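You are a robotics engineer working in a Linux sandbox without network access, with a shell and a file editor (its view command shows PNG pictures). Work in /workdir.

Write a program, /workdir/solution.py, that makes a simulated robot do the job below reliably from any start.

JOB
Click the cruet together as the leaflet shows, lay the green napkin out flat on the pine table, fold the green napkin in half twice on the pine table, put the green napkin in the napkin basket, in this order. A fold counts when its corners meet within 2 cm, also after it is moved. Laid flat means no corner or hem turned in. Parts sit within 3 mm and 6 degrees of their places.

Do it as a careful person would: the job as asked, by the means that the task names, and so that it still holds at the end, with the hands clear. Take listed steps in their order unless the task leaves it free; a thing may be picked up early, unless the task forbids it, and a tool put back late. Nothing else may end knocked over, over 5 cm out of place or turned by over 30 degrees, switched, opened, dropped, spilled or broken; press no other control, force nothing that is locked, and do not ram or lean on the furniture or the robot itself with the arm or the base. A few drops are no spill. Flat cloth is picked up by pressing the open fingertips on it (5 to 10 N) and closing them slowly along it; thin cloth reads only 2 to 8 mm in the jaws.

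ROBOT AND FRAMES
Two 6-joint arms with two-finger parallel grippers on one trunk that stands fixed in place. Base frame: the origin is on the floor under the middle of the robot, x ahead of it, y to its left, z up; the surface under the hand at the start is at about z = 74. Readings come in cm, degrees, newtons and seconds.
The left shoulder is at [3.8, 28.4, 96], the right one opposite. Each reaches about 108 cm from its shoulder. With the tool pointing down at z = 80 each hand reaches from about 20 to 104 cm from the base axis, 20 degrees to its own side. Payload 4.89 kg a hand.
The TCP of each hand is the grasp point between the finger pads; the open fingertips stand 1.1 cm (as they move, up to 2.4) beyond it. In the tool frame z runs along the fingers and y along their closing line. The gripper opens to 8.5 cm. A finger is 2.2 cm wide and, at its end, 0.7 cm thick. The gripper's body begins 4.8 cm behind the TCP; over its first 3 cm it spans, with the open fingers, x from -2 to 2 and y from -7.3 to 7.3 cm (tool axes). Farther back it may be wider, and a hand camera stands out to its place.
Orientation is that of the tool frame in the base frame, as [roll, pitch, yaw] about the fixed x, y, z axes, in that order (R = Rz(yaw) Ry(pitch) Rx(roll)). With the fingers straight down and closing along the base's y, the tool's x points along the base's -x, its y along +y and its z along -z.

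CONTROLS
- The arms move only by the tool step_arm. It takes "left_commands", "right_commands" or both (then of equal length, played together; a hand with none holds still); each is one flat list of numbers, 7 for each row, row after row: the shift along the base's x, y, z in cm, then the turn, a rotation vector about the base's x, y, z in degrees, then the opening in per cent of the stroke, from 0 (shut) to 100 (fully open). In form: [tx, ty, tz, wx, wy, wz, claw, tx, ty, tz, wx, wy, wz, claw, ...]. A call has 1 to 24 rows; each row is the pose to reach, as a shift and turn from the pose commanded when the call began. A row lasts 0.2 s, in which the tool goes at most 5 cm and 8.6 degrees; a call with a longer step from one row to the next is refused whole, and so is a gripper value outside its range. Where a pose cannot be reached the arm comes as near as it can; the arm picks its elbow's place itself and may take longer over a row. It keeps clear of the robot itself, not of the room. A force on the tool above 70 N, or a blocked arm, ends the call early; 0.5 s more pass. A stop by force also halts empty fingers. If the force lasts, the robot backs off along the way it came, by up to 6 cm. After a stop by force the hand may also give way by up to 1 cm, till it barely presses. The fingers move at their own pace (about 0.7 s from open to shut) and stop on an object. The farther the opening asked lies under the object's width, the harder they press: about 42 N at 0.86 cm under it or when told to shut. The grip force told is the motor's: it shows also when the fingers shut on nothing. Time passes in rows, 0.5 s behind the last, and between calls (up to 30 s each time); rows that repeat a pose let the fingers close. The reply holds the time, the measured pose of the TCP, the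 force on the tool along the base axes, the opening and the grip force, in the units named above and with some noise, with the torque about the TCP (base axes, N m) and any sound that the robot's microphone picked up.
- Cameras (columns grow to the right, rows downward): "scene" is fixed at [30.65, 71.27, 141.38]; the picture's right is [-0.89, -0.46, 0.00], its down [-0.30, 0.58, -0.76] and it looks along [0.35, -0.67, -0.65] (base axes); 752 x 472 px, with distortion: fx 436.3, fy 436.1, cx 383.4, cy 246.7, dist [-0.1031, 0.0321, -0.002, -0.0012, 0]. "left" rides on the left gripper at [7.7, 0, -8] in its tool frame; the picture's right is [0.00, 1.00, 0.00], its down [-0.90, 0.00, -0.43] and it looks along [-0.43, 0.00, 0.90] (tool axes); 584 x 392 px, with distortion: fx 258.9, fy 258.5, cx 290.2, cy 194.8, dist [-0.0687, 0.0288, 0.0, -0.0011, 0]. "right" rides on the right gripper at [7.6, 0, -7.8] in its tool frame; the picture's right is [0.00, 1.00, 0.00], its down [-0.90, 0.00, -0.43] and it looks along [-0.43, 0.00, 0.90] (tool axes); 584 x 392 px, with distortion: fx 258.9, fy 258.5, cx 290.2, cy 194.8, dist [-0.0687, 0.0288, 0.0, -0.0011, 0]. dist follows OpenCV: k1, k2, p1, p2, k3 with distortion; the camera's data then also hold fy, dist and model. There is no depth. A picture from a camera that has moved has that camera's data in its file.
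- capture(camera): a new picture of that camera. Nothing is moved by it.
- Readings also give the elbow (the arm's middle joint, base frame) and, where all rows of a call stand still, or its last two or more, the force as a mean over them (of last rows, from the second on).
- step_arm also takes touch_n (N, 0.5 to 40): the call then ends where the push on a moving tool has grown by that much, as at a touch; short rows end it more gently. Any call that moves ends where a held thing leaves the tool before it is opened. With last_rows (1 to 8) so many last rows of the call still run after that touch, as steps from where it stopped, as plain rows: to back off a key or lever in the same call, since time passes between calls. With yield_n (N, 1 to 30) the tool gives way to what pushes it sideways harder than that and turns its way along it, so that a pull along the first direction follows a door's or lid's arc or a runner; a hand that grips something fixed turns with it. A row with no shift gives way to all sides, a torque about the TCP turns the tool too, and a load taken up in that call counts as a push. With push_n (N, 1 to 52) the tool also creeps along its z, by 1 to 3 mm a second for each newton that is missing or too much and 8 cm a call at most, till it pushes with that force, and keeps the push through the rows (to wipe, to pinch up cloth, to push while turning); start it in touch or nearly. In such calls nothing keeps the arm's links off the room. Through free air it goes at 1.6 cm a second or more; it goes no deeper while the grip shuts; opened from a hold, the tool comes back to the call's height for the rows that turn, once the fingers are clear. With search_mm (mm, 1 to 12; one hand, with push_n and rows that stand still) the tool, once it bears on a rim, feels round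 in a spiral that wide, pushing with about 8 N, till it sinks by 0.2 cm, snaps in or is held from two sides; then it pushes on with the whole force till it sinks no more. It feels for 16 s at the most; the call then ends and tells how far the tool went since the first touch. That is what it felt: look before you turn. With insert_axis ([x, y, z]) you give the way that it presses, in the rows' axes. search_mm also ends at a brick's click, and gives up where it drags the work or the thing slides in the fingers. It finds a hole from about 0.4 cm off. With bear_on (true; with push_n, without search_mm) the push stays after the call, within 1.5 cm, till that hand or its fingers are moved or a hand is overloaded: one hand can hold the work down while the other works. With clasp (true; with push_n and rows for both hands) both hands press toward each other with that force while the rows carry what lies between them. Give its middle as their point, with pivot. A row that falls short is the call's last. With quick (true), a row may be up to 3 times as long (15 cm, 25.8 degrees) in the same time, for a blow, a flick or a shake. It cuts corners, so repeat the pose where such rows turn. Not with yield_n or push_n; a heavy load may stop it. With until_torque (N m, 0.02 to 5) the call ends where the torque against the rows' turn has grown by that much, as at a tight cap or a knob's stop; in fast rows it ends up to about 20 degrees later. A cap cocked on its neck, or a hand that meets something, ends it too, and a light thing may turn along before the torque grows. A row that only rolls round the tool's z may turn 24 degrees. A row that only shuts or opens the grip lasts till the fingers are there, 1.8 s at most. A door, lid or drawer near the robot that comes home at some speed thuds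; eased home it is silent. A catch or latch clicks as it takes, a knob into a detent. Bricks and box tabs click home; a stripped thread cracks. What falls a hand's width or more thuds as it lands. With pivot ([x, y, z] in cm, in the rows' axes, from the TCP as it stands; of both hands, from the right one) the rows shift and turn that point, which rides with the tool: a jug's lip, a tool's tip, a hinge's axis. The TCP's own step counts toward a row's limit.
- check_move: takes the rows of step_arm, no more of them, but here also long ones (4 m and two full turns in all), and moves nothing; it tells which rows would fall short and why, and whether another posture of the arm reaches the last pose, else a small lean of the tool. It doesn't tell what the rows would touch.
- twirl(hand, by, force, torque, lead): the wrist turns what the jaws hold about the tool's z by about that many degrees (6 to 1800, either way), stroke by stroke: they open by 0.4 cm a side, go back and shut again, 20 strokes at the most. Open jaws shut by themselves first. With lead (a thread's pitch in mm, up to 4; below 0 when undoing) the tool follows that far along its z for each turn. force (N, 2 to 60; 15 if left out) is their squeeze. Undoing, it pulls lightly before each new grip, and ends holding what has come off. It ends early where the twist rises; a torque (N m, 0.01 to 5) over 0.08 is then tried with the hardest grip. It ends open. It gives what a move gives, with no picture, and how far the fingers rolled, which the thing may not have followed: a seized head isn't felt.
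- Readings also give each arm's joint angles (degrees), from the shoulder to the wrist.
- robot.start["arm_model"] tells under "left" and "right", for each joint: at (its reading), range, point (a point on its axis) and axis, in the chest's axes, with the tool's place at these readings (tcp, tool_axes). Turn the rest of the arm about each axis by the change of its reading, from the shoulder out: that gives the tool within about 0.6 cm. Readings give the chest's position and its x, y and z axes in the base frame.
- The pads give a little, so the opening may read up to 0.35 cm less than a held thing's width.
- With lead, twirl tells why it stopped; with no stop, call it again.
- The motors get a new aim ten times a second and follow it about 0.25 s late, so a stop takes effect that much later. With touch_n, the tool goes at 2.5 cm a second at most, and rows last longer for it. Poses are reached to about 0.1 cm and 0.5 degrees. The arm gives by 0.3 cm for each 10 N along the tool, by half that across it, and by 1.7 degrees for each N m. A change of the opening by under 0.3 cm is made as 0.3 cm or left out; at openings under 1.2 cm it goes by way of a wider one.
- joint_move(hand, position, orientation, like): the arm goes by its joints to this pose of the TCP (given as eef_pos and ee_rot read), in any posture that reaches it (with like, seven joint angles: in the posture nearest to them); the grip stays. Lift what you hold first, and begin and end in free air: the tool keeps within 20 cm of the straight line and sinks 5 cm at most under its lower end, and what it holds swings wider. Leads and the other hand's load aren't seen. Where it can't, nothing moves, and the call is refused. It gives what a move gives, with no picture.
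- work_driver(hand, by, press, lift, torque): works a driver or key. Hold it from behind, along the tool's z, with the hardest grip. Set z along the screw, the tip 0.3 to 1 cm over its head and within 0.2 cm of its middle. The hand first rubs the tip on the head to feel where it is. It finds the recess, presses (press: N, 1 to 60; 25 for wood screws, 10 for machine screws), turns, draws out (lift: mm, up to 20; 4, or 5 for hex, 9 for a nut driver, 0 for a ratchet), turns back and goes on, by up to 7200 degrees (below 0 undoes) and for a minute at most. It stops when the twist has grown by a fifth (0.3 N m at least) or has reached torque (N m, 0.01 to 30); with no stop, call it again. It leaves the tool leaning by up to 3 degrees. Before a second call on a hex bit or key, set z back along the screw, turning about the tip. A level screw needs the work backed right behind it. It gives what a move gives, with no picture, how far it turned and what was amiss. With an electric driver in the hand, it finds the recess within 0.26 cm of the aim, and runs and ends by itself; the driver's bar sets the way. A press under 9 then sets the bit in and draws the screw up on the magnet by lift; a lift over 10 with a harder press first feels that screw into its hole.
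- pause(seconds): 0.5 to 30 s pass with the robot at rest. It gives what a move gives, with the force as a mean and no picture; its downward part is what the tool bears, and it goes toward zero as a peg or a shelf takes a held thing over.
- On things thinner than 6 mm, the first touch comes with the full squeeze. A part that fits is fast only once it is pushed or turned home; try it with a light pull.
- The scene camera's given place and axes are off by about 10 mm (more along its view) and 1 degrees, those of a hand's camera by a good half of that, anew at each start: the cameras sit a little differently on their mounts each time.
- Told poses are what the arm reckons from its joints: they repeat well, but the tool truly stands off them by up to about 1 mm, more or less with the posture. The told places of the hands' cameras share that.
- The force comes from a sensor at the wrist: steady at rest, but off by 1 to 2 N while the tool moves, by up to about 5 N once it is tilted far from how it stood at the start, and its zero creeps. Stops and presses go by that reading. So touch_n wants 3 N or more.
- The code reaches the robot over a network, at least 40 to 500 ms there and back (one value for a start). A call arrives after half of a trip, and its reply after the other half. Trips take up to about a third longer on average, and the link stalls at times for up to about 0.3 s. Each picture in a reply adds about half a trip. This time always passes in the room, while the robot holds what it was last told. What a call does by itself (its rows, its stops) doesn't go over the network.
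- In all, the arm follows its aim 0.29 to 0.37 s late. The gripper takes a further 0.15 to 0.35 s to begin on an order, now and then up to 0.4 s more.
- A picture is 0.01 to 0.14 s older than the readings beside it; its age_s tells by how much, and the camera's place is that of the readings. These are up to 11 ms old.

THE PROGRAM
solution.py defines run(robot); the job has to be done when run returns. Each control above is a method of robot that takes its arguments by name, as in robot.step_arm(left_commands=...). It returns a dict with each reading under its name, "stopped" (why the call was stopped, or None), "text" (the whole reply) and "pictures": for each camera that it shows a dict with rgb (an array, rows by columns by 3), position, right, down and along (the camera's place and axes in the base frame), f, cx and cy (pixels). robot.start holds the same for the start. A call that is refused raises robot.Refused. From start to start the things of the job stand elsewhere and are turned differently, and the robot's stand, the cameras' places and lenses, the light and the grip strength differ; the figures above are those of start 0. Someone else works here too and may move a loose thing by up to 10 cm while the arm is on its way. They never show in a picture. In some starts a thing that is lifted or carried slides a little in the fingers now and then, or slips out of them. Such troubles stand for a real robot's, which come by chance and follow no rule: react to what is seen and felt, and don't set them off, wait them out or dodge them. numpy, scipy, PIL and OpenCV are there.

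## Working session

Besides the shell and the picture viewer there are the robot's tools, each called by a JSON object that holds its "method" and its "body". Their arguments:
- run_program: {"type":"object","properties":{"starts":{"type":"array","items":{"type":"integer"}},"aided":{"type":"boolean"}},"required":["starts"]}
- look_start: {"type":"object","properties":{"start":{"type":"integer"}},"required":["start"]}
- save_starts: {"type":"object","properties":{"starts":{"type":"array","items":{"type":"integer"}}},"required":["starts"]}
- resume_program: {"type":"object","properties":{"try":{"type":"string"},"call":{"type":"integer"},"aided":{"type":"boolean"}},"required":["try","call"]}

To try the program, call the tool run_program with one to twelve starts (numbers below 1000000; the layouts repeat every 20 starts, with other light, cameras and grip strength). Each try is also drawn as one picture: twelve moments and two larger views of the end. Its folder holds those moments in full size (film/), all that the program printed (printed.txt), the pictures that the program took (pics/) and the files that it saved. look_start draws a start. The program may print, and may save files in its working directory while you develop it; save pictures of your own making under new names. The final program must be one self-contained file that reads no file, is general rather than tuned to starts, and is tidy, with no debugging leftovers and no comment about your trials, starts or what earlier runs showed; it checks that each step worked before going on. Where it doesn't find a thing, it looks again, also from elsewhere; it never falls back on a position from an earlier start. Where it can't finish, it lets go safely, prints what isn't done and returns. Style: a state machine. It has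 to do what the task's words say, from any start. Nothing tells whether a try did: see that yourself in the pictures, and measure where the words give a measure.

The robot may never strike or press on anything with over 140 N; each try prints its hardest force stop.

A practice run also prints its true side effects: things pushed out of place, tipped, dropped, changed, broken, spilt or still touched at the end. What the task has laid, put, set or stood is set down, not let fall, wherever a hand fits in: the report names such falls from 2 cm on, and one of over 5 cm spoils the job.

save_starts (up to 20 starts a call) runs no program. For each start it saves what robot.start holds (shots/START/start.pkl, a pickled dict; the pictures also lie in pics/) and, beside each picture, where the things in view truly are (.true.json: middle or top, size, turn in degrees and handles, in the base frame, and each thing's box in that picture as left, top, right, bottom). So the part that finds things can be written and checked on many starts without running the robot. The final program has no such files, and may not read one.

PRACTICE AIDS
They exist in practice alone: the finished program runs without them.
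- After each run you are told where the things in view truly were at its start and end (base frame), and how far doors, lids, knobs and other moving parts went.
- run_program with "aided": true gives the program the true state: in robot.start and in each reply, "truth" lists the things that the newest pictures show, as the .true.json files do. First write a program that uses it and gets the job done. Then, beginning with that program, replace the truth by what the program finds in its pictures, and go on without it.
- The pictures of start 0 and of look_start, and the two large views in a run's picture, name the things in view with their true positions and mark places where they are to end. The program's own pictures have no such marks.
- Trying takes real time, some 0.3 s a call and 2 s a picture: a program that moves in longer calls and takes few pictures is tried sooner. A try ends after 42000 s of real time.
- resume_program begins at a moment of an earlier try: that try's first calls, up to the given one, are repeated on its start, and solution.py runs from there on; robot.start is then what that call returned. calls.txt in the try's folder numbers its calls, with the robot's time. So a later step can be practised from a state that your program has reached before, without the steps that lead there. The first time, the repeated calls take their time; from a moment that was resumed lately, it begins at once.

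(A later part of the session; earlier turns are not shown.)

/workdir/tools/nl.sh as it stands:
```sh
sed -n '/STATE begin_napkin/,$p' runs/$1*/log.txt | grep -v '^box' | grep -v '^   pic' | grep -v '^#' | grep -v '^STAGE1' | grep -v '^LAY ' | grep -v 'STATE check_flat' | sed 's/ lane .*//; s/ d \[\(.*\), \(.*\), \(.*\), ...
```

View /workdir/v/a.png

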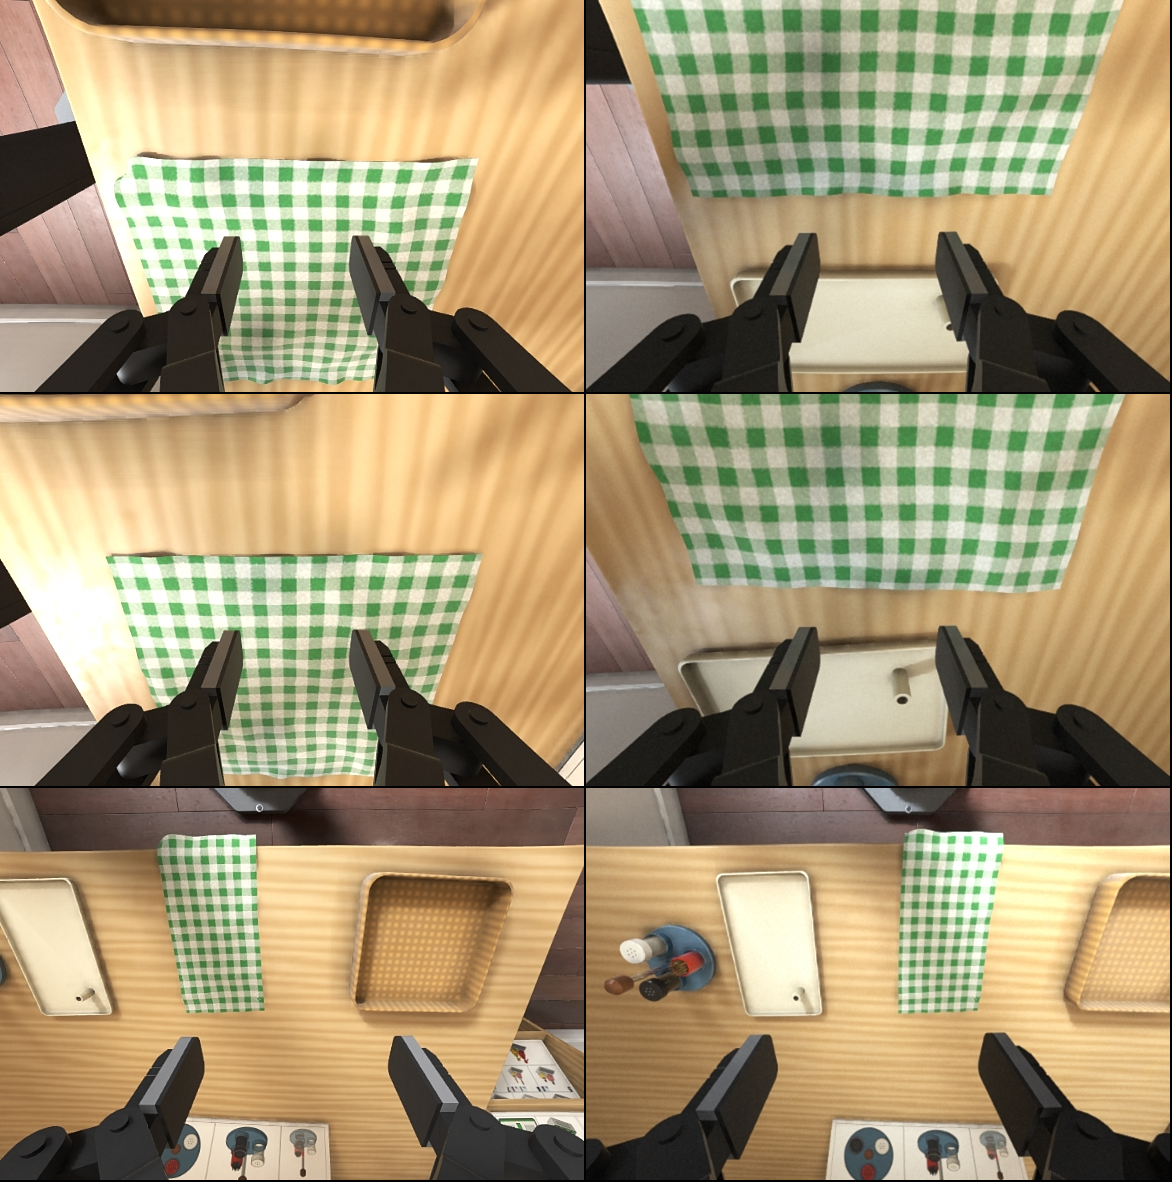

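```bash
cd /workdir && for s in 60 67 64 76; do echo == $s; tools/nl.sh 042_start$s | grep -v -E '^(STATE lay_out|PINCH|LYING)' | awk '/STATE fold_again/{exit} {print}' | cut -c1-135 | head -75; done
```

```text
== 60
STATE begin_napkin 344.7 194
NAP seen [[25.7 12.3 1.0] [21.8 1.3 0.1] [20.3 1.5 3.2] [0.5 15.0 0.1]] top 5.2 open 0.38 d 3.4..25.4
FLAT? 0.35 [24.08 13.55] sides [9.95 21.31 10.27 23.57] off [12.78 10.84 8.64 7.58]
GRIPS 29.44 0.23 0.91 [[4.0 13.9 96] [20.5 14.0 105]]
STRETCH 14.44 2.35
NAP held [[34.7 -10.4 1.2] [21.4 -4.8 0.2] [8.6 1.8 0.1] [36.9 8.7 0.1]] top 4.5 open 0.49 d 14.4..29.1
NAP seen [[36.3 -21.5 1.7] [22.4 -6.7 0.2] [12.5 4.0 0.1] [41.8 5.2 0.1]] top 4.1 open 0.58 d 14.6..34.9
FLAT? 0.56 [25.89 16.69] sides [10.29 27.33 27.23 28.59] off [10.43 3.42 4.53 8.87]
GRIPS 45.6 1.0 1.0 [[16.0 2.9 96] [38.1 3.9 92]]
STRETCH 18.57 1.75
NAP held [[7.8 -15.3 0.1] [7.7 14.1 0.1] [37.0 10.4 0.1] [34.2 -9.0 0.1]] top 3.0 open 0.9 d 19.6..38.9
NAP seen [[7.8 -15.0 0.1] [7.6 14.1 0.1] [37.0 14.3 0.1] [34.5 -13.5 0.1]] top 0.9 open 0.97 d 26.7..41.4
FLAT? 0.94 [29.1 28.97] sides [28.63 28.25 27.26 28.61] off [0.72 1.69 0.05 0.58]
NAP seen [[7.8 -15.0 0.1] [7.6 14.1 0.1] [37.0 14.3 0.1] [34.5 -13.5 0.1]] top 0.9 open 0.97 d 26.7..41.4
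FLAT? 0.94 [29.04 28.96] sides [28.67 28.09 27.24 28.59] off [0.78 1.68 0.11 0.61]
NAP seen [[7.8 -15.0 0.1] [7.6 14.1 0.1] [37.0 14.3 0.1] [34.5 -13.5 0.1]] top 0.8 open 0.97 d 26.7..41.4
FLAT? 0.94 [29.05 28.96] sides [28.71 28.28 27.27 28.62] off [0.7 1.71 0.05 0.52]
NAP seen [[7.8 -15.0 0.1] [7.6 14.1 0.1] [37.0 14.3 0.1] [34.5 -13.5 0.1]] top 0.8 open 0.97 d 26.7..41.4
FLAT? 0.94 [29.11 28.94] sides [28.58 26.46 28.89 28.78] off [0.81 1.84 0.05 0.52]
GRIPS 45.56 1.0 1.0 [[11.2 12.8 89] [33.0 13.0 90]]
STRETCH 18.64 1.8
NAP held [[7.7 15.0 0.1] [36.6 10.8 0.1] [35.7 -11.1 0.1] [7.5 -14.3 0.1]] top 2.9 open 0.9 d 21.9..38.4
NAP seen [[7.4 14.9 0.1] [37.0 14.3 0.1] [36.1 -15.5 0.1] [7.4 -14.3 0.1]] top 0.6 open 1.0 d 28.7..41.8
FLAT? 0.95 [29.19 29.12] sides [28.57 28.25 29.25 28.82] off [0.66 0.41 0.23 0.33]
STATE fold_once 562.0 296
SIGHT left -14.75 14.55 29.3 -0.1 [22.17 13.0]
SIGHT right -14.9 14.45 29.35 -0.22 [21.76 -13.1]
NAP gathered [[9.4 14.9 0.1] [35.0 14.5 0.1] [34.4 -15.4 0.1] [9.3 -14.3 0.1]] top 2.8 open 0.89 d 25.1..39.3
NAP laid [[-1.5 -7.8 -0.5] [-1.5 -7.9 -0.6] [28.3 -7.4 0.1] [27.4 -7.6 0.1]] top 2.3 open 0.5 d 0.1..29.8
NAP released [[-1.5 -7.8 -0.5] [-1.4 -7.9 -0.6] [28.3 -7.4 0.1] [27.4 -7.6 0.1]] top 1.7 open 0.51 d 0.2..29.8
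NAP seen [[-1.5 -7.8 -0.5] [-1.4 -7.9 -0.6] [28.3 -7.4 0.1] [27.4 -7.6 0.1]] top 1.7 open 0.51 d 0.2..29.8
FOLDED? [29.24 14.37] [29.47 14.9] 0.97
STATE check_overhang 603.2 317
OVERHANG [1.53 1.41]
FOLDED? [29.24 14.37] [29.47 14.9] 0.97
== 67
STATE begin_napkin 342.9 197
NAP seen [[25.7 13.0 1.0] [21.8 2.0 0.1] [20.3 2.2 3.2] [0.5 15.7 0.1]] top 5.2 open 0.38 d 3.4..25.4
FLAT? 0.35 [23.28 13.56] sides [10.2 20.88 10.4 23.37] off [12.58 10.74 8.74 7.74]
GRIPS 27.45 0.89 0.03 [[2.0 12.2 10] [12.9 2.3 73]]
STRETCH 12.97 3.45
NAP held [[31.0 10.0 0.1] [26.0 -7.8 0.2] [7.8 -11.4 0.1] [2.8 8.0 0.1]] top 4.0 open 0.64 d 18.5..31.6
NAP seen [[28.4 9.8 0.1] [26.0 -8.2 0.2] [8.0 -19.8 0.5] [-0.7 6.8 0.0]] top 3.6 open 0.72 d 18.2..36.0
FLAT? 0.68 [27.99 19.79] sides [27.12 24.13 19.56 27.81] off [5.73 4.47 4.8 4.55]
GRIPS 46.01 1.0 0.96 [[3.5 6.0 96] [24.8 8.1 95]]
STRETCH 17.35 1.05
NAP held [[37.0 -10.3 0.6] [8.9 -6.9 0.1] [8.3 14.3 0.4] [35.7 11.9 0.1]] top 2.4 open 0.83 d 21.2..37.8
NAP seen [[37.1 -14.0 0.1] [9.4 -6.7 0.1] [8.4 14.1 0.4] [37.2 14.9 0.1]] top 2.0 open 0.88 d 20.8..40.2
FLAT? 0.84 [28.87 25.49] sides [24.41 27.85 28.05 28.21] off [2.32 0.75 1.55 2.24]
GRIPS 46.13 1.0 1.0 [[11.8 13.0 93] [33.3 13.4 89]]
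STRETCH 18.55 1.6
NAP held [[7.8 -14.4 0.1] [8.2 14.9 0.4] [37.5 10.8 0.2] [35.8 -10.9 0.1]] top 2.8 open 0.91 d 21.8..39.0
NAP seen [[7.8 -14.2 0.1] [7.8 14.9 0.4] [37.5 14.3 0.1] [36.1 -15.2 0.1]] top 0.7 open 0.99 d 28.3..41.3
FLAT? 0.95 [29.24 29.15] sides [28.57 27.77 28.74 29.2] off [1.05 0.47 0.4 0.39]
STATE fold_once 522.9 281
SIGHT left -14.95 14.4 29.35 -0.27 [22.51 13.03]
SIGHT right -14.85 14.25 29.1 -0.3 [21.81 -13.17]
NAP gathered [[9.7 -14.3 0.1] [9.9 14.9 0.4] [35.5 14.5 0.1] [34.4 -15.0 0.1]] top 2.5 open 0.87 d 24.7..38.7
NAP laid [[27.7 3.3 0.2] [-1.5 2.7 0.4] [-1.9 2.8 -0.8] [27.7 2.9 0.1]] top 2.3 open 0.49 d 0.4..29.6
NAP released [[27.7 3.4 0.2] [-1.5 2.7 0.4] [-1.7 2.7 -1.0] [27.6 2.9 0.1]] top 0.5 open 0.51 d 0.5..29.4
NAP seen [[27.7 3.4 0.2] [-1.5 2.7 0.4] [-1.7 2.7 -1.0] [27.6 2.9 0.1]] top 0.5 open 0.51 d 0.5..29.4
FOLDED? [29.07 14.37] [29.36 14.78] 0.97
STATE check_overhang 570.1 301
OVERHANG [1.7 1.18]
FOLDED? [29.07 14.37] [29.36 14.78] 0.97
== 64
STATE begin_napkin 397.5 212
NAP seen [[25.7 12.0 1.0] [21.8 1.0 0.1] [20.3 1.2 3.2] [0.5 14.7 0.1]] top 5.2 open 0.38 d 3.4..25.4
FLAT? 0.35 [24.05 13.74] sides [10.35 21.54 10.31 23.0] off [12.79 11.03 8.56 7.27]
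GRIPS 28.6 0.83 0.01 [[2.0 11.2 9] [13.1 1.2 73]]
STRETCH 13.39 7.2
NAP held [[30.0 11.2 0.1] [29.7 -9.5 0.1] [7.7 -2.4 0.9] [4.3 6.5 0.1]] top 3.8 open 0.62 d 9.6..30.0
NAP seen [[31.4 10.1 0.1] [29.2 -9.8 0.1] [9.4 -3.4 0.1] [5.2 13.9 0.1]] top 3.4 open 0.74 d 17.8..33.7
FLAT? 0.7 [27.17 23.2] sides [19.39 26.6 19.8 27.84] off [6.64 4.74 4.28 3.16]
GRIPS 36.07 1.0 0.12 [[9.0 13.5 76] [27.5 9.4 78]]
STRETCH 14.95 0.95
NAP held [[35.1 -6.4 0.0] [8.1 -11.6 0.1] [8.6 6.7 0.1] [33.4 7.8 0.0]] top 3.2 open 0.73 d 14.3..31.9
NAP seen [[37.7 -5.5 0.1] [9.9 -11.2 0.2] [9.7 6.1 0.1] [32.5 15.2 0.1]] top 2.4 open 0.81 d 17.3..34.8
FLAT? 0.77 [28.9 23.54] sides [22.38 28.62 22.76 27.04] off [3.2 3.72 2.55 3.39]
GRIPS 46.78 1.0 0.95 [[35.0 -6.5 -77] [13.2 -9.7 -87]]
STRETCH 18.7 2.65
NAP held [[34.7 11.1 0.1] [37.0 -10.5 0.1] [7.9 -13.5 0.1] [9.9 15.7 0.1]] top 3.0 open 0.86 d 21.7..37.7
NAP seen [[33.5 19.1 0.1] [40.8 -7.9 0.1] [11.5 -12.7 0.1] [8.3 16.0 0.1]] top 1.4 open 0.98 d 25.4..40.3
FLAT? 0.93 [29.01 28.85] sides [28.44 29.02 28.05 26.73] off [0.35 0.54 0.97 1.38]
NAP seen [[33.5 19.1 0.1] [40.8 -7.9 0.1] [11.5 -12.7 0.1] [8.1 16.1 0.1]] top 1.4 open 0.98 d 25.6..40.6
FLAT? 0.94 [28.98 28.89] sides [28.39 29.21 28.05 26.95] off [0.41 0.65 1.0 1.09]
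NAP seen [[33.9 19.7 0.1] [41.1 -5.7 0.1] [12.0 -12.1 0.1] [9.7 16.8 0.1]] top 1.5 open 0.92 d 24.4..38.6
FLAT? 0.88 [27.93 28.13] sides [28.51 29.25 26.32 25.57] off [0.42 2.06 0.99 2.39]
GRIPS 48.35 1.0 0.99 [[37.0 -5.8 -75] [15.1 -10.5 -82]]
STRETCH 18.73 2.55
NAP held [[7.5 15.4 0.1] [35.6 11.1 0.1] [37.3 -10.8 0.2] [8.0 -13.6 0.1]] top 2.8 open 0.9 d 22.0..39.7
NAP seen [[7.8 14.7 0.1] [36.4 14.8 0.1] [37.2 -14.4 0.1] [7.9 -13.7 0.1]] top 0.9 open 0.99 d 28.4..41.4
FLAT? 0.94 [28.88 29.03] sides [27.94 28.63 28.52 28.06] off [1.16 0.47 0.57 0.25]
STATE fold_once 665.5 332
SIGHT left -14.4 14.55 28.95 0.08 [22.07 12.65]
SIGHT right -14.65 14.65 29.3 0.0 [22.13 -13.3]
NAP gathered [[9.5 12.7 0.1] [34.1 16.0 0.1] [40.2 -11.3 0.1] [16.1 -15.4 0.1]] top 2.5 open 0.84 d 24.4..39.0
NAP laid [[0.3 1.7 0.4] [-1.5 3.0 -3.6] [24.2 -3.5 0.1] [28.1 8.2 0.1]] top 3.0 open 0.54 d 4.6..30.3
NAP released [[0.2 1.7 0.4] [-1.3 3.0 -3.7] [24.1 -3.5 0.1] [28.1 7.8 0.1]] top 2.9 open 0.55 d 4.6..30.0
NAP seen [[0.2 2.2 0.4] [-1.3 3.5 -3.7] [24.1 -3.0 0.1] [28.1 8.3 0.1]] top 2.9 open 0.55 d 4.6..30.0
FOLDED? [27.42 15.81] [29.96 19.33] 0.77
NAP seen [[0.2 1.7 0.4] [-1.3 3.0 -3.7] [24.1 -3.5 0.1] [28.1 7.8 0.1]] top 2.9 open 0.55 d 4.6..30.0
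FLAT? 0.49 [26.11 16.37] sides [14.44 24.3 19.47 27.18] off [7.92 5.63 4.42 6.85]
GRIPS 41.64 0.86 0.9 [[3.4 14.5 79] [24.2 14.3 100]]
STRETCH 18.41 1.8
NAP held [[23.3 12.6 1.9] [25.1 11.5 0.1] [18.9 -9.2 0.1] [28.5 -11.8 0.8]] top 3.1 open 0.43 d 2.8..25.0
NAP seen [[25.9 8.6 0.2] [27.8 9.2 0.1] [18.4 -12.2 0.1] [28.7 -17.9 0.1]] top 1.8 open 0.53 d 2.0..27.1
FLAT? 0.5 [15.81 27.2] sides [24.83 17.53 28.72 12.28] off [5.32 6.75 8.35 8.45]
GRIPS 29.7 0.0 0.74 [[38.6 5.9 -6] [36.3 -10.5 -10]]
STRETCH 15.07 1.65
NAP held [[23.5 10.3 0.6] [28.1 8.8 0.1] [18.8 -10.0 1.0] [28.1 -12.0 0.1]] top 4.5 open 0.39 d 4.9..22.8
NAP seen [[23.3 15.6 0.4] [27.9 13.7 0.6] [21.9 -4.8 1.5] [27.4 -10.2 0.1]] top 2.2 open 0.47 d 5.0..26.1
FLAT? 0.46 [14.84 27.97] sides [23.26 14.76 27.19 13.82] off [8.33 7.29 7.02 8.18]
STATE shake_out 860.7 421
TRAIL ['right']
NAP seen [[24.9 7.1 1.6] [25.9 7.4 0.1] [24.9 1.7 0.1] [27.6 3.4 0.1]] top 4.4 open 0.21 d 1.8..5.8
FLAT? 0.2 [14.64 11.55] sides [9.88 10.56 11.24 14.71] off [12.48 12.64 11.63 12.62]
STATE shake_out 899.1 436
TRAIL ['right']
NAP seen [[25.7 4.0 2.1] [18.2 0.3 1.6] [19.2 -6.2 2.9] [27.9 1.4 4.2]] top 4.6 open 0.27 d 4.0..12.1
FLAT? 0.24 [16.76 10.1] sides [6.01 21.22 14.54 15.19] off [13.23 7.62 12.35 11.95]
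GRIPS 15.58 0.3 0.4 [[37.2 -1.1 -48] [22.7 -3.8 -82]]
STRETCH 21.7 2.15
NAP held [[26.8 2.4 0.2] [11.7 -5.6 0.1] [34.2 -12.3 2.4] [33.5 1.9 2.6]] top 4.3 open 0.51 d 7.1..23.6
NAP seen [[27.9 -0.8 0.3] [11.7 -6.6 0.1] [33.4 -20.0 0.9] [36.3 -3.6 0.9]] top 3.7 open 0.53 d 8.9..25.5
== 76
STATE begin_napkin 294.1 194
NAP seen [[25.7 15.7 1.0] [21.8 4.7 0.1] [20.3 4.9 3.2] [0.5 18.4 0.1]] top 5.2 open 0.38 d 3.4..25.4
FLAT? 0.35 [23.48 13.91] sides [10.51 20.59 10.88 23.12] off [12.48 10.5 8.59 7.64]
GRIPS 27.26 0.86 0.0 [[2.3 14.9 11] [13.2 5.1 74]]
STRETCH 12.96 3.7
NAP held [[30.4 10.1 0.1] [25.4 -7.7 0.1] [9.6 -3.8 0.1] [2.6 4.9 0.0]] top 4.3 open 0.59 d 11.2..28.3
NAP seen [[29.4 10.0 0.1] [25.4 -7.9 0.1] [9.1 -4.4 0.1] [3.8 2.2 0.3]] top 4.6 open 0.62 d 8.5..26.8
FLAT? 0.57 [27.71 18.74] sides [15.19 26.34 20.0 28.6] off [4.81 3.47 5.56 9.04]
GRIPS 38.07 1.0 0.81 [[4.4 4.3 114] [25.8 8.7 90]]
STRETCH 18.46 1.6
NAP held [[36.0 -11.0 0.1] [8.0 -11.0 1.3] [12.6 17.8 0.1] [33.1 9.3 0.2]] top 2.9 open 0.85 d 20.5..37.1
NAP seen [[40.3 -8.8 0.1] [11.4 -10.7 1.2] [9.5 18.1 0.1] [31.8 16.4 0.1]] top 1.5 open 0.97 d 22.4..40.9
FLAT? 0.93 [29.1 28.92] sides [28.49 28.57 29.13 24.03] off [0.6 0.4 3.91 1.18]
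GRIPS 44.38 1.0 1.0 [[14.7 -9.2 91] [36.5 -7.8 92]]
STRETCH 18.52 2.4
NAP held [[1.4 -10.9 0.6] [3.3 10.9 0.1] [30.7 14.7 0.1] [29.0 -12.3 0.1]] top 3.0 open 0.87 d 21.9..38.9
NAP seen [[1.6 -14.9 0.1] [2.5 14.6 0.2] [30.8 13.9 0.1] [28.9 -12.9 0.1]] top 1.8 open 0.97 d 26.9..41.0
FLAT? 0.93 [28.89 29.18] sides [29.22 28.99 25.89 27.81] off [0.47 2.66 0.87 0.6]
NAP seen [[1.6 -14.8 0.1] [2.5 14.6 0.2] [30.8 13.9 0.1] [28.9 -12.9 0.1]] top 1.8 open 0.97 d 26.9..40.9
FLAT? 0.93 [28.88 29.16] sides [29.06 28.99 25.92 27.76] off [0.59 2.67 0.88 0.56]
NAP seen [[16.7 -6.5 0.1] [10.7 8.4 0.2] [27.6 0.6 0.1] [32.9 -21.9 0.1]] top 3.5 open 0.56 d 13.0..37.6
FLAT? 0.54 [24.53 20.91] sides [13.6 29.63 24.4 20.95] off [12.57 1.5 8.63 3.65]
GRIPS 33.65 0.49 1.0 [[13.9 6.6 80] [27.6 2.4 67]]
STRETCH 13.04 4.0
NAP held [[8.2 8.8 0.2] [36.7 6.4 0.8] [30.3 -1.6 0.1] [8.4 -9.7 0.1]] top 3.7 open 0.7 d 10.3..32.6
NAP seen [[11.1 8.9 0.2] [37.8 4.3 0.1] [35.0 -8.9 0.1] [7.9 -9.3 0.1]] top 1.8 open 0.76 d 13.5..32.8
FLAT? 0.74 [29.11 22.96] sides [23.18 28.25 19.6 27.87] off [2.65 4.56 4.76 3.01]
GRIPS 39.89 0.97 0.84 [[11.2 -13.6 86] [32.6 -14.9 86]]
NAP seen [[11.1 8.9 0.2] [37.8 4.3 0.1] [35.0 -8.9 0.1] [7.9 -9.3 0.1]] top 1.8 open 0.76 d 13.5..32.8
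FLAT? 0.73 [29.07 22.94] sides [23.3 28.25 19.58 27.66] off [2.66 4.55 4.79 2.94]
GRIPS 41.37 0.99 0.83 [[11.3 -13.6 86] [32.6 -14.9 86]]
NAP seen [[11.1 8.9 0.2] [37.8 4.3 0.1] [35.0 -8.9 0.1] [7.9 -9.3 0.1]] top 1.8 open 0.76 d 13.5..32.8
FLAT? 0.73 [29.05 22.96] sides [23.25 28.24 19.39 27.86] off [2.68 4.54 4.98 2.94]
GRIPS 39.97 0.97 0.84 [[11.2 -13.5 87] [32.6 -14.9 87]]
NAP seen [[11.1 8.9 0.2] [37.8 4.3 0.1] [35.0 -8.9 0.1] [7.9 -9.3 0.1]] top 1.8 open 0.76 d 13.5..32.8
FLAT? 0.73 [29.11 22.87] sides [23.14 28.25 19.39 28.01] off [2.64 4.52 4.99 3.08]
GRIPS 41.36 0.95 0.78 [[11.2 -13.6 87] [32.6 -14.9 87]]
NAP seen [[11.1 8.9 0.2] [37.8 4.3 0.1] [35.0 -8.9 0.1] [7.9 -9.3 0.1]] top 1.8 open 0.76 d 13.5..32.8
FLAT? 0.73 [29.09 22.95] sides [23.12 28.23 19.21 28.24] off [2.77 4.52 5.15 2.97]
GRIPS 40.48 0.99 0.86 [[11.3 -13.6 85] [32.8 -14.9 86]]
NAP seen [[11.1 8.9 0.2] [37.8 4.3 0.1] [35.0 -8.9 0.1] [7.9 -9.3 0.1]] top 1.8 open 0.76 d 13.5..32.8
FLAT? 0.73 [29.1 22.93] sides [23.18 28.25 19.59 27.86] off [2.67 4.54 4.79 3.01]
GRIPS 40.1 0.97 0.84 [[11.3 -13.5 85] [32.6 -14.9 87]]
NAP seen [[11.1 8.9 0.2] [37.8 4.3 0.1] [35.0 -8.9 0.1] [7.9 -9.3 0.1]] top 1.8 open 0.76 d 13.5..32.8
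FLAT? 0.73 [29.11 22.94] sides [23.18 28.41 19.2 28.05] off [2.74 4.62 5.06 2.96]
GRIPS 41.35 0.97 0.83 [[11.2 -13.6 86] [32.7 -14.9 86]]
NAP seen [[11.1 8.9 0.2] [37.8 4.3 0.1] [35.0 -8.9 0.1] [7.9 -9.3 0.1]] top 1.8 open 0.76 d 13.5..32.8
FLAT? 0.73 [29.08 22.94] sides [23.19 28.25 19.76 27.66] off [2.66 4.52 4.67 3.01]
GRIPS 41.29 0.98 0.87 [[11.2 -13.6 86] [32.6 -14.9 86]]
NAP seen [[11.1 8.9 0.2] [37.8 4.3 0.1] [35.0 -8.9 0.1] [7.9 -9.3 0.1]] top 1.8 open 0.76 d 13.5..32.8
FLAT? 0.74 [29.1 22.94] sides [23.38 28.27 19.43 27.89] off [2.59 4.56 4.89 2.92]
GRIPS 41.37 0.97 0.88 [[11.2 -13.5 85] [32.8 -14.9 86]]
NAP seen [[11.1 8.9 0.2] [37.8 4.3 0.1] [35.0 -8.9 0.1] [7.9 -9.3 0.1]] top 1.8 open 0.76 d 13.5..32.8
FLAT? 0.73 [29.06 22.95] sides [23.2 28.25 19.6 27.86] off [2.66 4.52 4.8 2.99]
GRIPS 41.58 0.99 0.84 [[11.2 -13.6 86] [32.6 -14.9 87]]
NAP seen [[11.1 8.9 0.2] [37.8 4.3 0.1] [35.0 -8.9 0.1] [7.9 -9.3 0.1]] top 1.8 open 0.76 d 13.5..32.8
FLAT? 0.73 [29.09 22.91] sides [23.35 28.05 19.59 27.89] off [2.58 4.48 4.85 2.94]
GRIPS 39.35 0.97 0.82 [[11.2 -13.6 86] [32.8 -14.9 86]]
NAP seen [[11.1 8.9 0.2] [37.8 4.3 0.1] [35.0 -8.9 0.1] [7.9 -9.3 0.1]] top 1.8 open 0.76 d 13.5..32.8
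FLAT? 0.73 [29.06 22.91] sides [23.1 28.19 19.61 27.86] off [2.76 4.48 4.83 3.0]
GRIPS 42.35 0.98 0.86 [[11.2 -13.6 86] [32.8 -14.9 87]]
Traceback (most recent call last):
  File "solution.py" line 1790 in run
    state = state()
  File "solution.py" line 1722 in lay_out
    napkin.see()
    ~~~~~~~~~~^^
  File "solution.py" line 1304 in see
    raise Trouble('the napkin is not to be found')
<run_path>.Trouble: the napkin is not to be found
```

```bash
cd /workdir && grep -n 'GRIPS' runs/042_start76/log.txt | head -8; awk '/GRIPS 39.89/{f=1} f{print; n++} n>14{exit}' runs/042_start76/log.txt | cut -c1-330; echo; tail -32 runs/042_start76/log.txt | cut -c1-300 | head -22; grep -m1 'NAP' runs/042_start76/log.txt | grep -o 'lane.*'; echo; awk '/STATE fold_once/{f=1} f{print; n++} n>32{exit}' runs/042_start64/log.txt | cut -c1-250
```

```text
278:GRIPS 27.26 0.86 0.0 [[2.3, 14.9, 11], [13.2, 5.1, 74]]
315:GRIPS 38.07 1.0 0.81 [[4.4, 4.3, 114], [25.8, 8.7, 90]]
349:GRIPS 44.38 1.0 1.0 [[14.7, -9.2, 91], [36.5, -7.8, 92]]
415:GRIPS 33.65 0.49 1.0 [[13.9, 6.6, 80], [27.6, 2.4, 67]]
460:GRIPS 39.89 0.97 0.84 [[11.2, -13.6, 86], [32.6, -14.9, 86]]
472:GRIPS 41.37 0.99 0.83 [[11.3, -13.6, 86], [32.6, -14.9, 86]]
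484:GRIPS 39.97 0.97 0.84 [[11.2, -13.5, 87], [32.6, -14.9, 87]]
496:GRIPS 41.36 0.95 0.78 [[11.2, -13.6, 87], [32.6, -14.9, 87]]
GRIPS 39.89 0.97 0.84 [[11.2, -13.6, 86], [32.6, -14.9, 86]]
LAY 0 E (3.3, 4.6) 1
#321 t=567.2 l [57.57, -24.32, 90.41] F[-0.4, 0.1, -1.0] w4.59 g0.0 r [88.93, -28.89, 90.4] F[-0.4, 0.0, -0.3] w4.65 g0.1  stopped in row 12 (left hand): the arm was blocked (arm near the other arm) 
#322 t=570.5 l [71.24, -1.77, 108.31] F[-1.2, 0.2, -0.9] w8.51 g0.1 r [71.17, -25.79, 108.25] F[0.6, 0.1, 0.2] w8.51 g0.0   
   pic 323 left
   pic 324 right
box 21.6 [65.8, 19.35] 3.0 0.82
box 14.0 [59.95, -45.85] 8.0 0.77
NAP seen [[11.1, 8.9, 0.2], [37.8, 4.3, 0.1], [35.0, -8.9, 0.1], [7.9, -9.3, 0.1]] top 1.8 open 0.76 d [13.5, 18.5, 27.1, 27.1, 29.8, 32.8] lane [51.5, -13.9]
STATE check_flat 570.5 324
FLAT? 0.73 [29.07, 22.94] sides [23.3, 28.25, 19.58, 27.66] off [2.66, 4.55, 4.79, 2.94]
STATE lay_out 570.5 324
GRIPS 41.37 0.99 0.83 [[11.3, -13.6, 86], [32.6, -14.9, 86]]
LAY 0 E (3.3, 4.6) 1
#325 t=574.8 l [57.3, -24.61, 90.2] F[-1.3, 0.1, -1.1] w4.59 g0.0 r [89.09, -28.95, 90.23] F[0.4, 0.0, -0.1] w4.65 g0.0  stopped in row 12 (left hand): the arm was blocked (arm near the other arm) 

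#362 t=643.9 l [71.25, -1.73, 108.23] F[-0.7, -0.6, -1.6] w8.51 g0.1 r [71.12, -25.86, 108.22] F[0.3, 0.6, 0.8] w8.51 g0.1   
   pic 363 left
   pic 364 right
box 21.6 [65.8, 19.35] 3.0 0.82
box 14.0 [66.45, -45.0] 8.0 1.1
NAP seen [[11.1, 8.9, 0.2], [37.8, 4.3, 0.1], [35.0, -8.9, 0.1], [7.9, -9.3, 0.1]] top 1.8 open 0.76 d [13.5, 18.5, 27.1, 27.1, 29.8, 32.8] lane [51.5, -13.9]
STATE check_flat 643.9 364
FLAT? 0.73 [29.06, 22.91] sides [23.1, 28.19, 19.61, 27.86] off [2.76, 4.48, 4.83, 3.0]
STATE lay_out 643.9 364
GRIPS 42.35 0.98 0.86 [[11.2, -13.6, 86], [32.8, -14.9, 87]]
LAY 0 E (3.3, 4.6) 1
#365 t=648.3 l [56.22, -26.35, 88.81] F[-0.2, 0.0, -1.4] w4.65 g0.1 r [90.48, -29.13, 89.02] F[-0.2, -0.1, 0.4] w4.65 g0.1  fell short 
#366 t=649.2 l [56.21, -26.3, 89.42] F[-1.2, -0.3, -1.0] w4.59 g0.0 r [90.45, -29.1, 92.0] F[0.3, 0.2, 0.3] w4.65 g0.1  fell short 
   pic 367 left
   pic 368 right
#369 t=651.1 l [56.2, -26.3, 90.28] F[-0.7, 0.2, -1.0] w8.51 g0.0 r [90.46, -29.1, 92.0] F[0.4, -0.2, 0.6] w8.51 g0.0  fell short 
   pic 370 left
   pic 371 right
#372 t=652.6 l [56.2, -26.31, 90.28] F[-0.5, 0.2, -1.1] w8.51 g0.1 r [90.46, -29.1, 92.0] F[0.2, 0.0, 0.7] w8.51 g0.1  fell short 
   pic 373 left
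   pic 374 right
Traceback (most recent call last):
lane [51.5, -14.54]

STATE fold_once 665.5 332
#333 t=670.3 l [53.65, 9.38, 88.07] F[-0.2, 0.0, 1.0] w5.18 g0.1 r [53.65, -30.58, 88.01] F[-0.7, 0.0, 1.1] w5.26 g0.2   
#334 t=671.9 l [53.68, 2.32, 85.06] F[0.2, 0.8, 0.6] w5.18 g0.1 r [53.64, -23.59, 85.02] F[-0.9, 0.3, 1.0] w5.26 g0.1   
   pic 335 left
SIGHT left -14.4 14.55 28.95 0.08 [22.07, 12.65]
   pic 336 right
SIGHT right -14.65 14.65 29.3 0.0 [22.13, -13.3]
#337 t=676.8 l [53.64, 2.34, 76.91] F[-0.4, 0.4, 0.8] w5.18 g0.1 r [53.67, -23.59, 76.85] F[-0.8, -0.2, 1.0] w5.26 g0.2 touch_n  
#338 t=678.2 l [53.63, 2.35, 76.46] F[-0.2, 0.4, 1.5] w5.18 g0.0 r [53.67, -23.59, 76.33] F[-0.6, 0.1, 0.7] w5.26 g0.1 push_n  
#339 t=687.6 l [53.62, 2.33, 76.54] F[-0.2, 0.7, 4.6] w0.61 g0.0 r [53.79, -23.59, 76.51] F[-0.2, 0.1, 4.7] w0.58 g0.1 push_n  
STAGE1 {'left': (0.61, 0.0), 'right': (0.58, 0.1)}
#340 t=689.2 l [53.62, 2.33, 76.53] F[-0.5, 1.0, 5.5] w0.22 g20.9 r [53.67, -23.62, 76.47] F[-1.9, 1.0, 4.3] w0.0 g29.9   
#341 t=690.6 l [53.62, 2.32, 77.14] F[0.0, 0.4, 0.2] w0.22 g20.5 r [53.56, -23.64, 77.11] F[-1.0, 0.4, -0.5] w0.0 g29.5   
PINCH {'left': 0.22, 'right': 0.0} [20.5, 29.5] 
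#342 t=693.2 r [53.62, -23.64, 78.85] F[-0.9, 0.6, 0.0] w6.37 g0.1   
#343 t=695.1 r [53.63, -23.64, 76.68] F[-1.0, 0.7, 0.9] w6.37 g0.1 touch_n  
#344 t=696.5 r [53.65, -23.64, 76.26] F[-0.6, 0.4, 1.6] w6.37 g0.1 push_n  
#345 t=699.9 r [53.63, -23.59, 76.5] F[-2.0, -0.2, 4.7] w0.32 g0.7 push_n  
STAGE1 {'right': (0.32, 0.7)}
#346 t=701.3 r [53.66, -23.58, 76.46] F[-1.9, -0.1, 7.6] w0.0 g30.1   
#347 t=702.7 r [53.62, -23.58, 77.13] F[-0.4, 0.6, -0.7] w0.0 g29.5   
PINCH {'right': 0.0} [29.5] 
#348 t=705.3 r [53.65, -23.65, 78.49] F[-0.7, 0.9, 0.1] w7.45 g0.0   
#349 t=707.1 r [53.67, -23.63, 76.31] F[-1.0, 0.6, 1.1] w7.45 g0.0 touch_n  
#350 t=708.5 r [53.66, -23.6, 75.9] F[-0.5, 0.1, 0.2] w7.45 g0.1 push_n  
#351 t=712.9 r [53.63, -23.6, 76.52] F[-2.3, -0.8, 7.8] w0.4 g1.1 push_n  
STAGE1 {'right': (0.4, 1.1)}
#352 t=714.3 r [53.65, -23.59, 76.51] F[-0.6, -0.4, 2.9] w0.22 g36.7   
#353 t=715.7 r [53.65, -23.58, 77.0] F[-0.5, 0.5, -0.5] w0.22 g37.0   
PINCH {'right': 0.22} [37.0] 
   pic 354 scene
NAP gathered [[9.5, 12.7, 0.1], [34.1, 16.0, 0.1], [40.2, -11.3, 0.1], [16.1, -15.4, 0.1]] top 2.5 open 0.84 d [24.4, 24.8, 28.0, 28.9, 36.2, 39.0] lane [31.5, -10.3]
#355 t=721.5 l [34.14, -18.87, 93.41] F[-0.1, 0.7, 0.9] w0.22 g20.4 r [60.07, -19.24, 93.05] F[-0.5, 0.3, 0.2] w0.22 g36.6   
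```

```bash
cd /workdir && ls runs | grep 033; cat src/x27.py src/x26.py | head -40; head -c 2500 runs/033*/log.txt; head -c 1500 runs/033*/printed.txt; grep -l check_move src/*
```

```text
033_start4
def run(robot):
    r=Rig(robot); first=True
    for edge in (31.5,36.5,51.5):
      for y in (-22,-14,-6,2,10):
        out=[]
        for tau in (25,35,45,55):
            cmd={}
            for h in HANDS:
                flat=[]
                for x,z,t in ((edge+5,86,0),(edge-2,80,tau),(edge-1,73.5,tau)):
                    rot=down(-90*SIDE[h],lean=(t,-SIDE[h]*4)); pos=np.array([x,y+6*SIDE[h],z])-2.2*rot[:,2]; b=r.aim[h]
                    flat+=[*(pos-b.pos),*Rotation.from_matrix(rot@b.rot.T).as_rotvec(degrees=True),50]
                cmd[h+'_commands']=[float(v) for v in flat]
            o=robot.check_move(**cmd); log(edge,y,tau,o['text'][:330].replace('\n',' | '))
def trial(job):
    n=job.napkin; r=n.rig; hands=n.hands; r.look('left')
    P={h:Pinch(np.array([x+OFF,y]),-90.*SIDE[h],SPAN) for h,x,y in (('left',53.86,-2.4),('right',53.95,-14.7))}
    hands.come_over(P,height=5); r.look('left')
    if hands.gather(P,.1): hands.lead([(hands.centre,14,hands.angle)],speed=14,hold=2); report(n,'hanging')
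31.5 -22 25 right hand would fall short: row 2, 3 (row 2: the arm would meet the robot's body; short by 5.1 cm and 14.0 degrees; no clear posture reaches the last pose from here; it does with the tool turned by [-9.0, -10.0, -5.0] degrees about the base axes)
31.5 -22 35 right hand would fall short: row 2, 3 (row 2: the arm would meet the robot's body; short by 6.3 cm and 23.0 degrees; no clear posture reaches the last pose from here; it does with the tool turned by [-12.0, 0.0, -9.0] degrees about the base axes)
31.5 -22 45 right hand would fall short: row 2, 3 (row 2: the arm would meet the robot's body; short by 7.2 cm and 33.0 degrees; no clear posture reaches the last pose from here; it does with the tool turned by [-11.0, 0.0, -11.0] degrees about the base axes)
31.5 -22 55 left hand would fall short: row 3 (row 3: the arm would meet the robot's body; short by 2.7 cm and 0.0 degrees; no clear posture reaches the last pose from here; it does with the tool turned by [0.0, 15.0, -1.0] degrees about the base axes) | right hand would fall short: row 2, 3 (row 2: the arm would meet the robot's body; short 
31.5 -14 25 right hand would fall short: row 2, 3 (row 2: the arm would meet the robot's body; short by 2.5 cm and 6.0 degrees; another posture of the arm reaches the last pose)
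31.5 -14 35 right hand would fall short: row 2, 3 (row 2: the arm would meet the robot's body; short by 4.0 cm and 15.0 degrees; another posture of the arm reaches the last pose)
31.5 -14 45 right hand would fall short: row 2, 3 (row 2: the arm would meet the robot's body; short by 5.2 cm and 24.0 degrees; another posture of the arm reaches the last pose)
31.5 -14 55 left hand would fall short: row 3 (row 3: the arm would meet the robot's body; short by 3.3 cm and 0.0 degrees; no clear posture reaches the last pose from here; it does with the tool turned by [0.0, 15.0, -1.0] degrees about the base axes) | right hand would fall short: row 2, 3 (row 2: the arm would meet the robot's body; short 
31.5 -6 25 every row is in reach
31.5 -6 35 every row is in reach
31.5 -6 45 right hand would fall short: row 3 (row 3: the arm would meet the robot's body; short by 0.5 cm and 0.0 degrees; no clear posture reaches the last pose from here; it does with the tool turned by [-11.0, 0.0, -11.0] degrees about the base axes)
31.5 -6 55 left hand would fall short: row 3 (row 3: the arm would meet the robot's body; short by 4.0 cm and 0.0 degrees; no clear posture reaches the last pose from here; isrc/x15.py
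src/x27.py
src/x29.py
```

```bash
cd /workdir && grep -h -o 'stopped in row[^\[]*' runs/*/log.txt | sed 's/row [0-9]*//' | cut -c1-70 | sort | uniq -c | sort -rn | head -20; grep -c 'fell short' runs/04*/log.txt; grep 'near the other' runs/*/log.txt | cut -c1-175 | grep -v 042_start76
```

```text
    313 stopped in  (right hand): the force on the tool changed by as much as 
    162 stopped in  (left hand): the force on the tool changed by as much as w
     43 stopped in  (left hand): the held thing left the tool; the commanded p
     40 stopped in  (right hand): the held thing left the tool; the commanded 
     17 stopped in  (left hand): the force on the tool changed by as much as  
     11 stopped in  (left hand): the arm was blocked (arm near the other arm) 
     10 stopped in  (left hand): the arm was blocked (arm near the other arm);
      9 stopped in  (left hand): the held thing left the tool; the comman 
      7 stopped in  (left hand): the held thing left the tool; the commanded  
      7 stopped in  (left hand): the held thing left the tool; the comma 
      6 stopped in  (left hand): the arm was blocked (hand on the other arm); 
      5 stopped in  (right hand): it sank and bears again, or is held from two
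      4 stopped in  (right hand): the force on the tool passed its limit  
      3 stopped in  (right hand): the force on the tool changed by as muc 
      2 stopped in  (right hand): the held thing left the tool; the comma 
      2 stopped in  (left hand): the force on the tool passed its limit  
      2 stopped in  (left hand): the force on the tool changed by as much 
      1 stopped in  (right hand): the held thing left the tool; the comm 
      1 stopped in  (right hand): the force on the tool passed its limit at 78
      1 stopped in  (right hand): the force on the tool passed its limit at 73
runs/040_start3/log.txt:0
runs/041_start3/log.txt:0
runs/042_start60/log.txt:0
runs/042_start61/log.txt:0
runs/042_start62/log.txt:0
runs/042_start64/log.txt:0
runs/042_start67/log.txt:0
runs/042_start68/log.txt:0
runs/042_start69/log.txt:0
runs/042_start70/log.txt:0
runs/042_start74/log.txt:0
runs/042_start76/log.txt:5
runs/042_start78/log.txt:0
runs/042_start79/log.txt:0
runs/015_start8/log.txt:#91 t=165.0 l [54.71, -2.51, 76.59] F[-0.9, 0.1, 4.8] w0.22 g29.7 r [56.79, -9.71, 81.82] F[-0.2, -0.3, -0.2] w3.46 g0.1  stopped in row 4 (left hand):
runs/016_start14/log.txt:#123 t=229.3 l [53.5, -3.28, 76.81] F[-0.5, -0.2, 1.1] w1.96 g0.1 r [70.74, 6.48, 76.7] F[0.4, 0.1, -0.1] w1.96 g0.0  stopped in row 3 (left hand): th
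runs/016_start14/log.txt:#136 t=244.8 l [54.06, -1.94, 79.18] F[-0.4, -0.3, 0.5] w1.32 g0.1 r [71.33, 7.4, 77.18] F[0.4, -0.3, 0.3] w1.32 g0.0  stopped in row 2 (left hand): t
runs/016_start15/log.txt:#112 t=194.4 l [45.1, 3.94, 77.21] F[-0.9, 0.2, 0.3] w0.15 g37.9 r [60.48, 4.14, 77.02] F[-0.4, 0.2, -0.2] w0.19 g37.7  stopped in row 1 (left hand): 
runs/016_start15/log.txt:#139 t=252.9 l [49.92, 6.5, 96.39] F[-0.8, -0.6, 0.4] w0.12 g38.1 r [68.23, 7.09, 96.38] F[-1.0, 0.7, 0.1] w0.15 g38.6  stopped in row 2 (left hand): 
runs/016_start15/log.txt:#163 t=308.3 l [51.05, -19.99, 87.77] F[-1.0, -0.1, -0.2] w4.12 g0.2 r [70.95, -21.83, 87.58] F[0.1, 0.3, 0.0] w4.15 g0.1  stopped in row 1 (left hand
runs/016_start15/log.txt:#169 t=316.2 l [51.33, -20.04, 92.91] F[-0.6, -0.4, 0.0] w3.6 g0.0 r [70.72, -21.77, 92.77] F[-0.4, -0.4, -0.1] w3.63 g0.0  stopped in row 4 (left han
runs/016_start8/log.txt:#101 t=197.5 l [59.88, -3.63, 76.68] F[2.0, -0.3, 0.0] w0.14 g30.1 r [78.84, -3.3, 77.01] F[-2.1, -0.1, -0.4] w0.22 g29.3  stopped in row 1 (left hand)
runs/016_start8/log.txt:#103 t=200.5 l [59.82, -3.54, 77.54] F[0.4, -0.2, 0.0] w0.14 g29.7 r [78.23, -3.89, 79.3] F[0.1, -0.1, 0.2] w0.22 g29.8 touch_n stopped in row 6 (left 
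runs/016_start8/log.txt:#106 t=203.0 l [59.57, -3.64, 78.75] F[1.0, 0.7, -0.2] w0.14 g29.9 r [78.19, -3.85, 78.74] F[-0.4, 0.0, -0.5] w0.22 g29.9  stopped in row 3 (left hand)
```

```bash
cd /workdir && for d in runs/01[34]_* runs/042_*; do echo "$d room=$(grep -c 'STATE make_room' $d/log.txt) fetch=$(grep -c 'STATE fetch_part' $d/log.txt) seat=$(grep -c 'STATE seat_part' $d/log.txt) left=$(grep -c 'held thing left' $d/log.txt) thud=$(grep -c -i 'thud' $d/log.txt)"; done; grep -h 'held thing left' runs/042*/log.txt runs/01[34]_*/log.txt | cut -c1-170; grep -H -i thud runs/042*/log.txt | cut -c1-250; for d in runs/042_start{60,64,67,76,78}; do grep '^box' $d/log.txt | sed 's/[][,]//g' | awk '{k=$2; if(!(k in x)){x[k]=$3;y[k]=$4}; d=sqrt(($3-x[k])^2+($4-y[k])^2); n++; if(d>0.7) printf "%s:%.1f(%s) ", k,d,$6} END{print "n=",n}'; done
```

```text
runs/013_start0 room=2 fetch=6 seat=6 left=0 thud=0
runs/013_start23 room=2 fetch=6 seat=6 left=0 thud=0
runs/014_start0 room=0 fetch=0 seat=0 left=0 thud=0
runs/014_start14 room=0 fetch=0 seat=0 left=0 thud=0
runs/014_start15 room=0 fetch=0 seat=0 left=0 thud=0
runs/014_start3 room=0 fetch=0 seat=0 left=0 thud=0
runs/014_start4 room=0 fetch=0 seat=0 left=0 thud=0
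runs/014_start5 room=0 fetch=0 seat=0 left=0 thud=0
runs/014_start8 room=0 fetch=0 seat=0 left=1 thud=0
runs/014_start9 room=0 fetch=0 seat=0 left=0 thud=0
runs/042_start60 room=2 fetch=6 seat=6 left=0 thud=0
runs/042_start61 room=2 fetch=11 seat=5 left=0 thud=0
runs/042_start62 room=2 fetch=11 seat=5 left=0 thud=0
runs/042_start64 room=2 fetch=7 seat=6 left=0 thud=0
runs/042_start67 room=2 fetch=6 seat=6 left=0 thud=0
runs/042_start68 room=2 fetch=11 seat=5 left=0 thud=0
runs/042_start69 room=2 fetch=11 seat=5 left=0 thud=0
runs/042_start70 room=0 fetch=0 seat=0 left=0 thud=0
runs/042_start74 room=2 fetch=11 seat=5 left=0 thud=0
runs/042_start76 room=2 fetch=6 seat=6 left=1 thud=0
runs/042_start78 room=2 fetch=7 seat=6 left=1 thud=0
runs/042_start79 room=2 fetch=11 seat=5 left=0 thud=0
#296 t=506.5 l [65.48, -7.16, 77.01] F[-0.5, -0.1, -1.9] w0.0 g28.1 r [78.98, -11.76, 77.33] F[-0.5, 0.2, 0.6] w0.2 g34.5  stopped in row 3 (left hand): the held thing le
#508 t=930.6 l [40.03, 6.21, 76.88] F[0.7, 0.6, -2.5] w0.59 g4.3 r [40.03, -5.83, 76.82] F[-0.5, 0.5, -0.1] w0.56 g0.1  stopped in row 10 (left hand): the held thing left
#49 t=82.7 r [79.54, -30.51, 78.68] F[0.0, -0.2, 0.8] w0.0 g22.5  stopped in row 4 (right hand): the held thing left the tool; the commanded  
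21.6:16.2(0.14) n= 28
21.6:0.8(0.84) 21.6:0.8(0.85) n= 32
21.6:16.7(0.16) n= 22
14.0:6.6(0.77) n= 39
21.6:0.9(0.94) 14.0:0.7(1.1) 21.6:0.9(0.96) 14.0:0.7(1.14) 21.6:0.9(0.96) 14.0:0.7(1.14) 21.6:0.9(0.9) 14.0:0.7(1.11) 21.6:0.9(0.9) 14.0:0.7(1.12) 21.6:0.9(0.89) 21.6:0.9(0.88) 21.6:0.9(0.91) 21.6:0.9(0.9) 21.6:0.9(0.88) 21.6:0.9(0.92) 21.6:0.9(0.91) 21.6:0.9(0.91) 21.6:0.9(0.91) 21.6:0.9(0.9) 21.6:1.1(0.76) 21.6:12.9(0.21) n= 41
```

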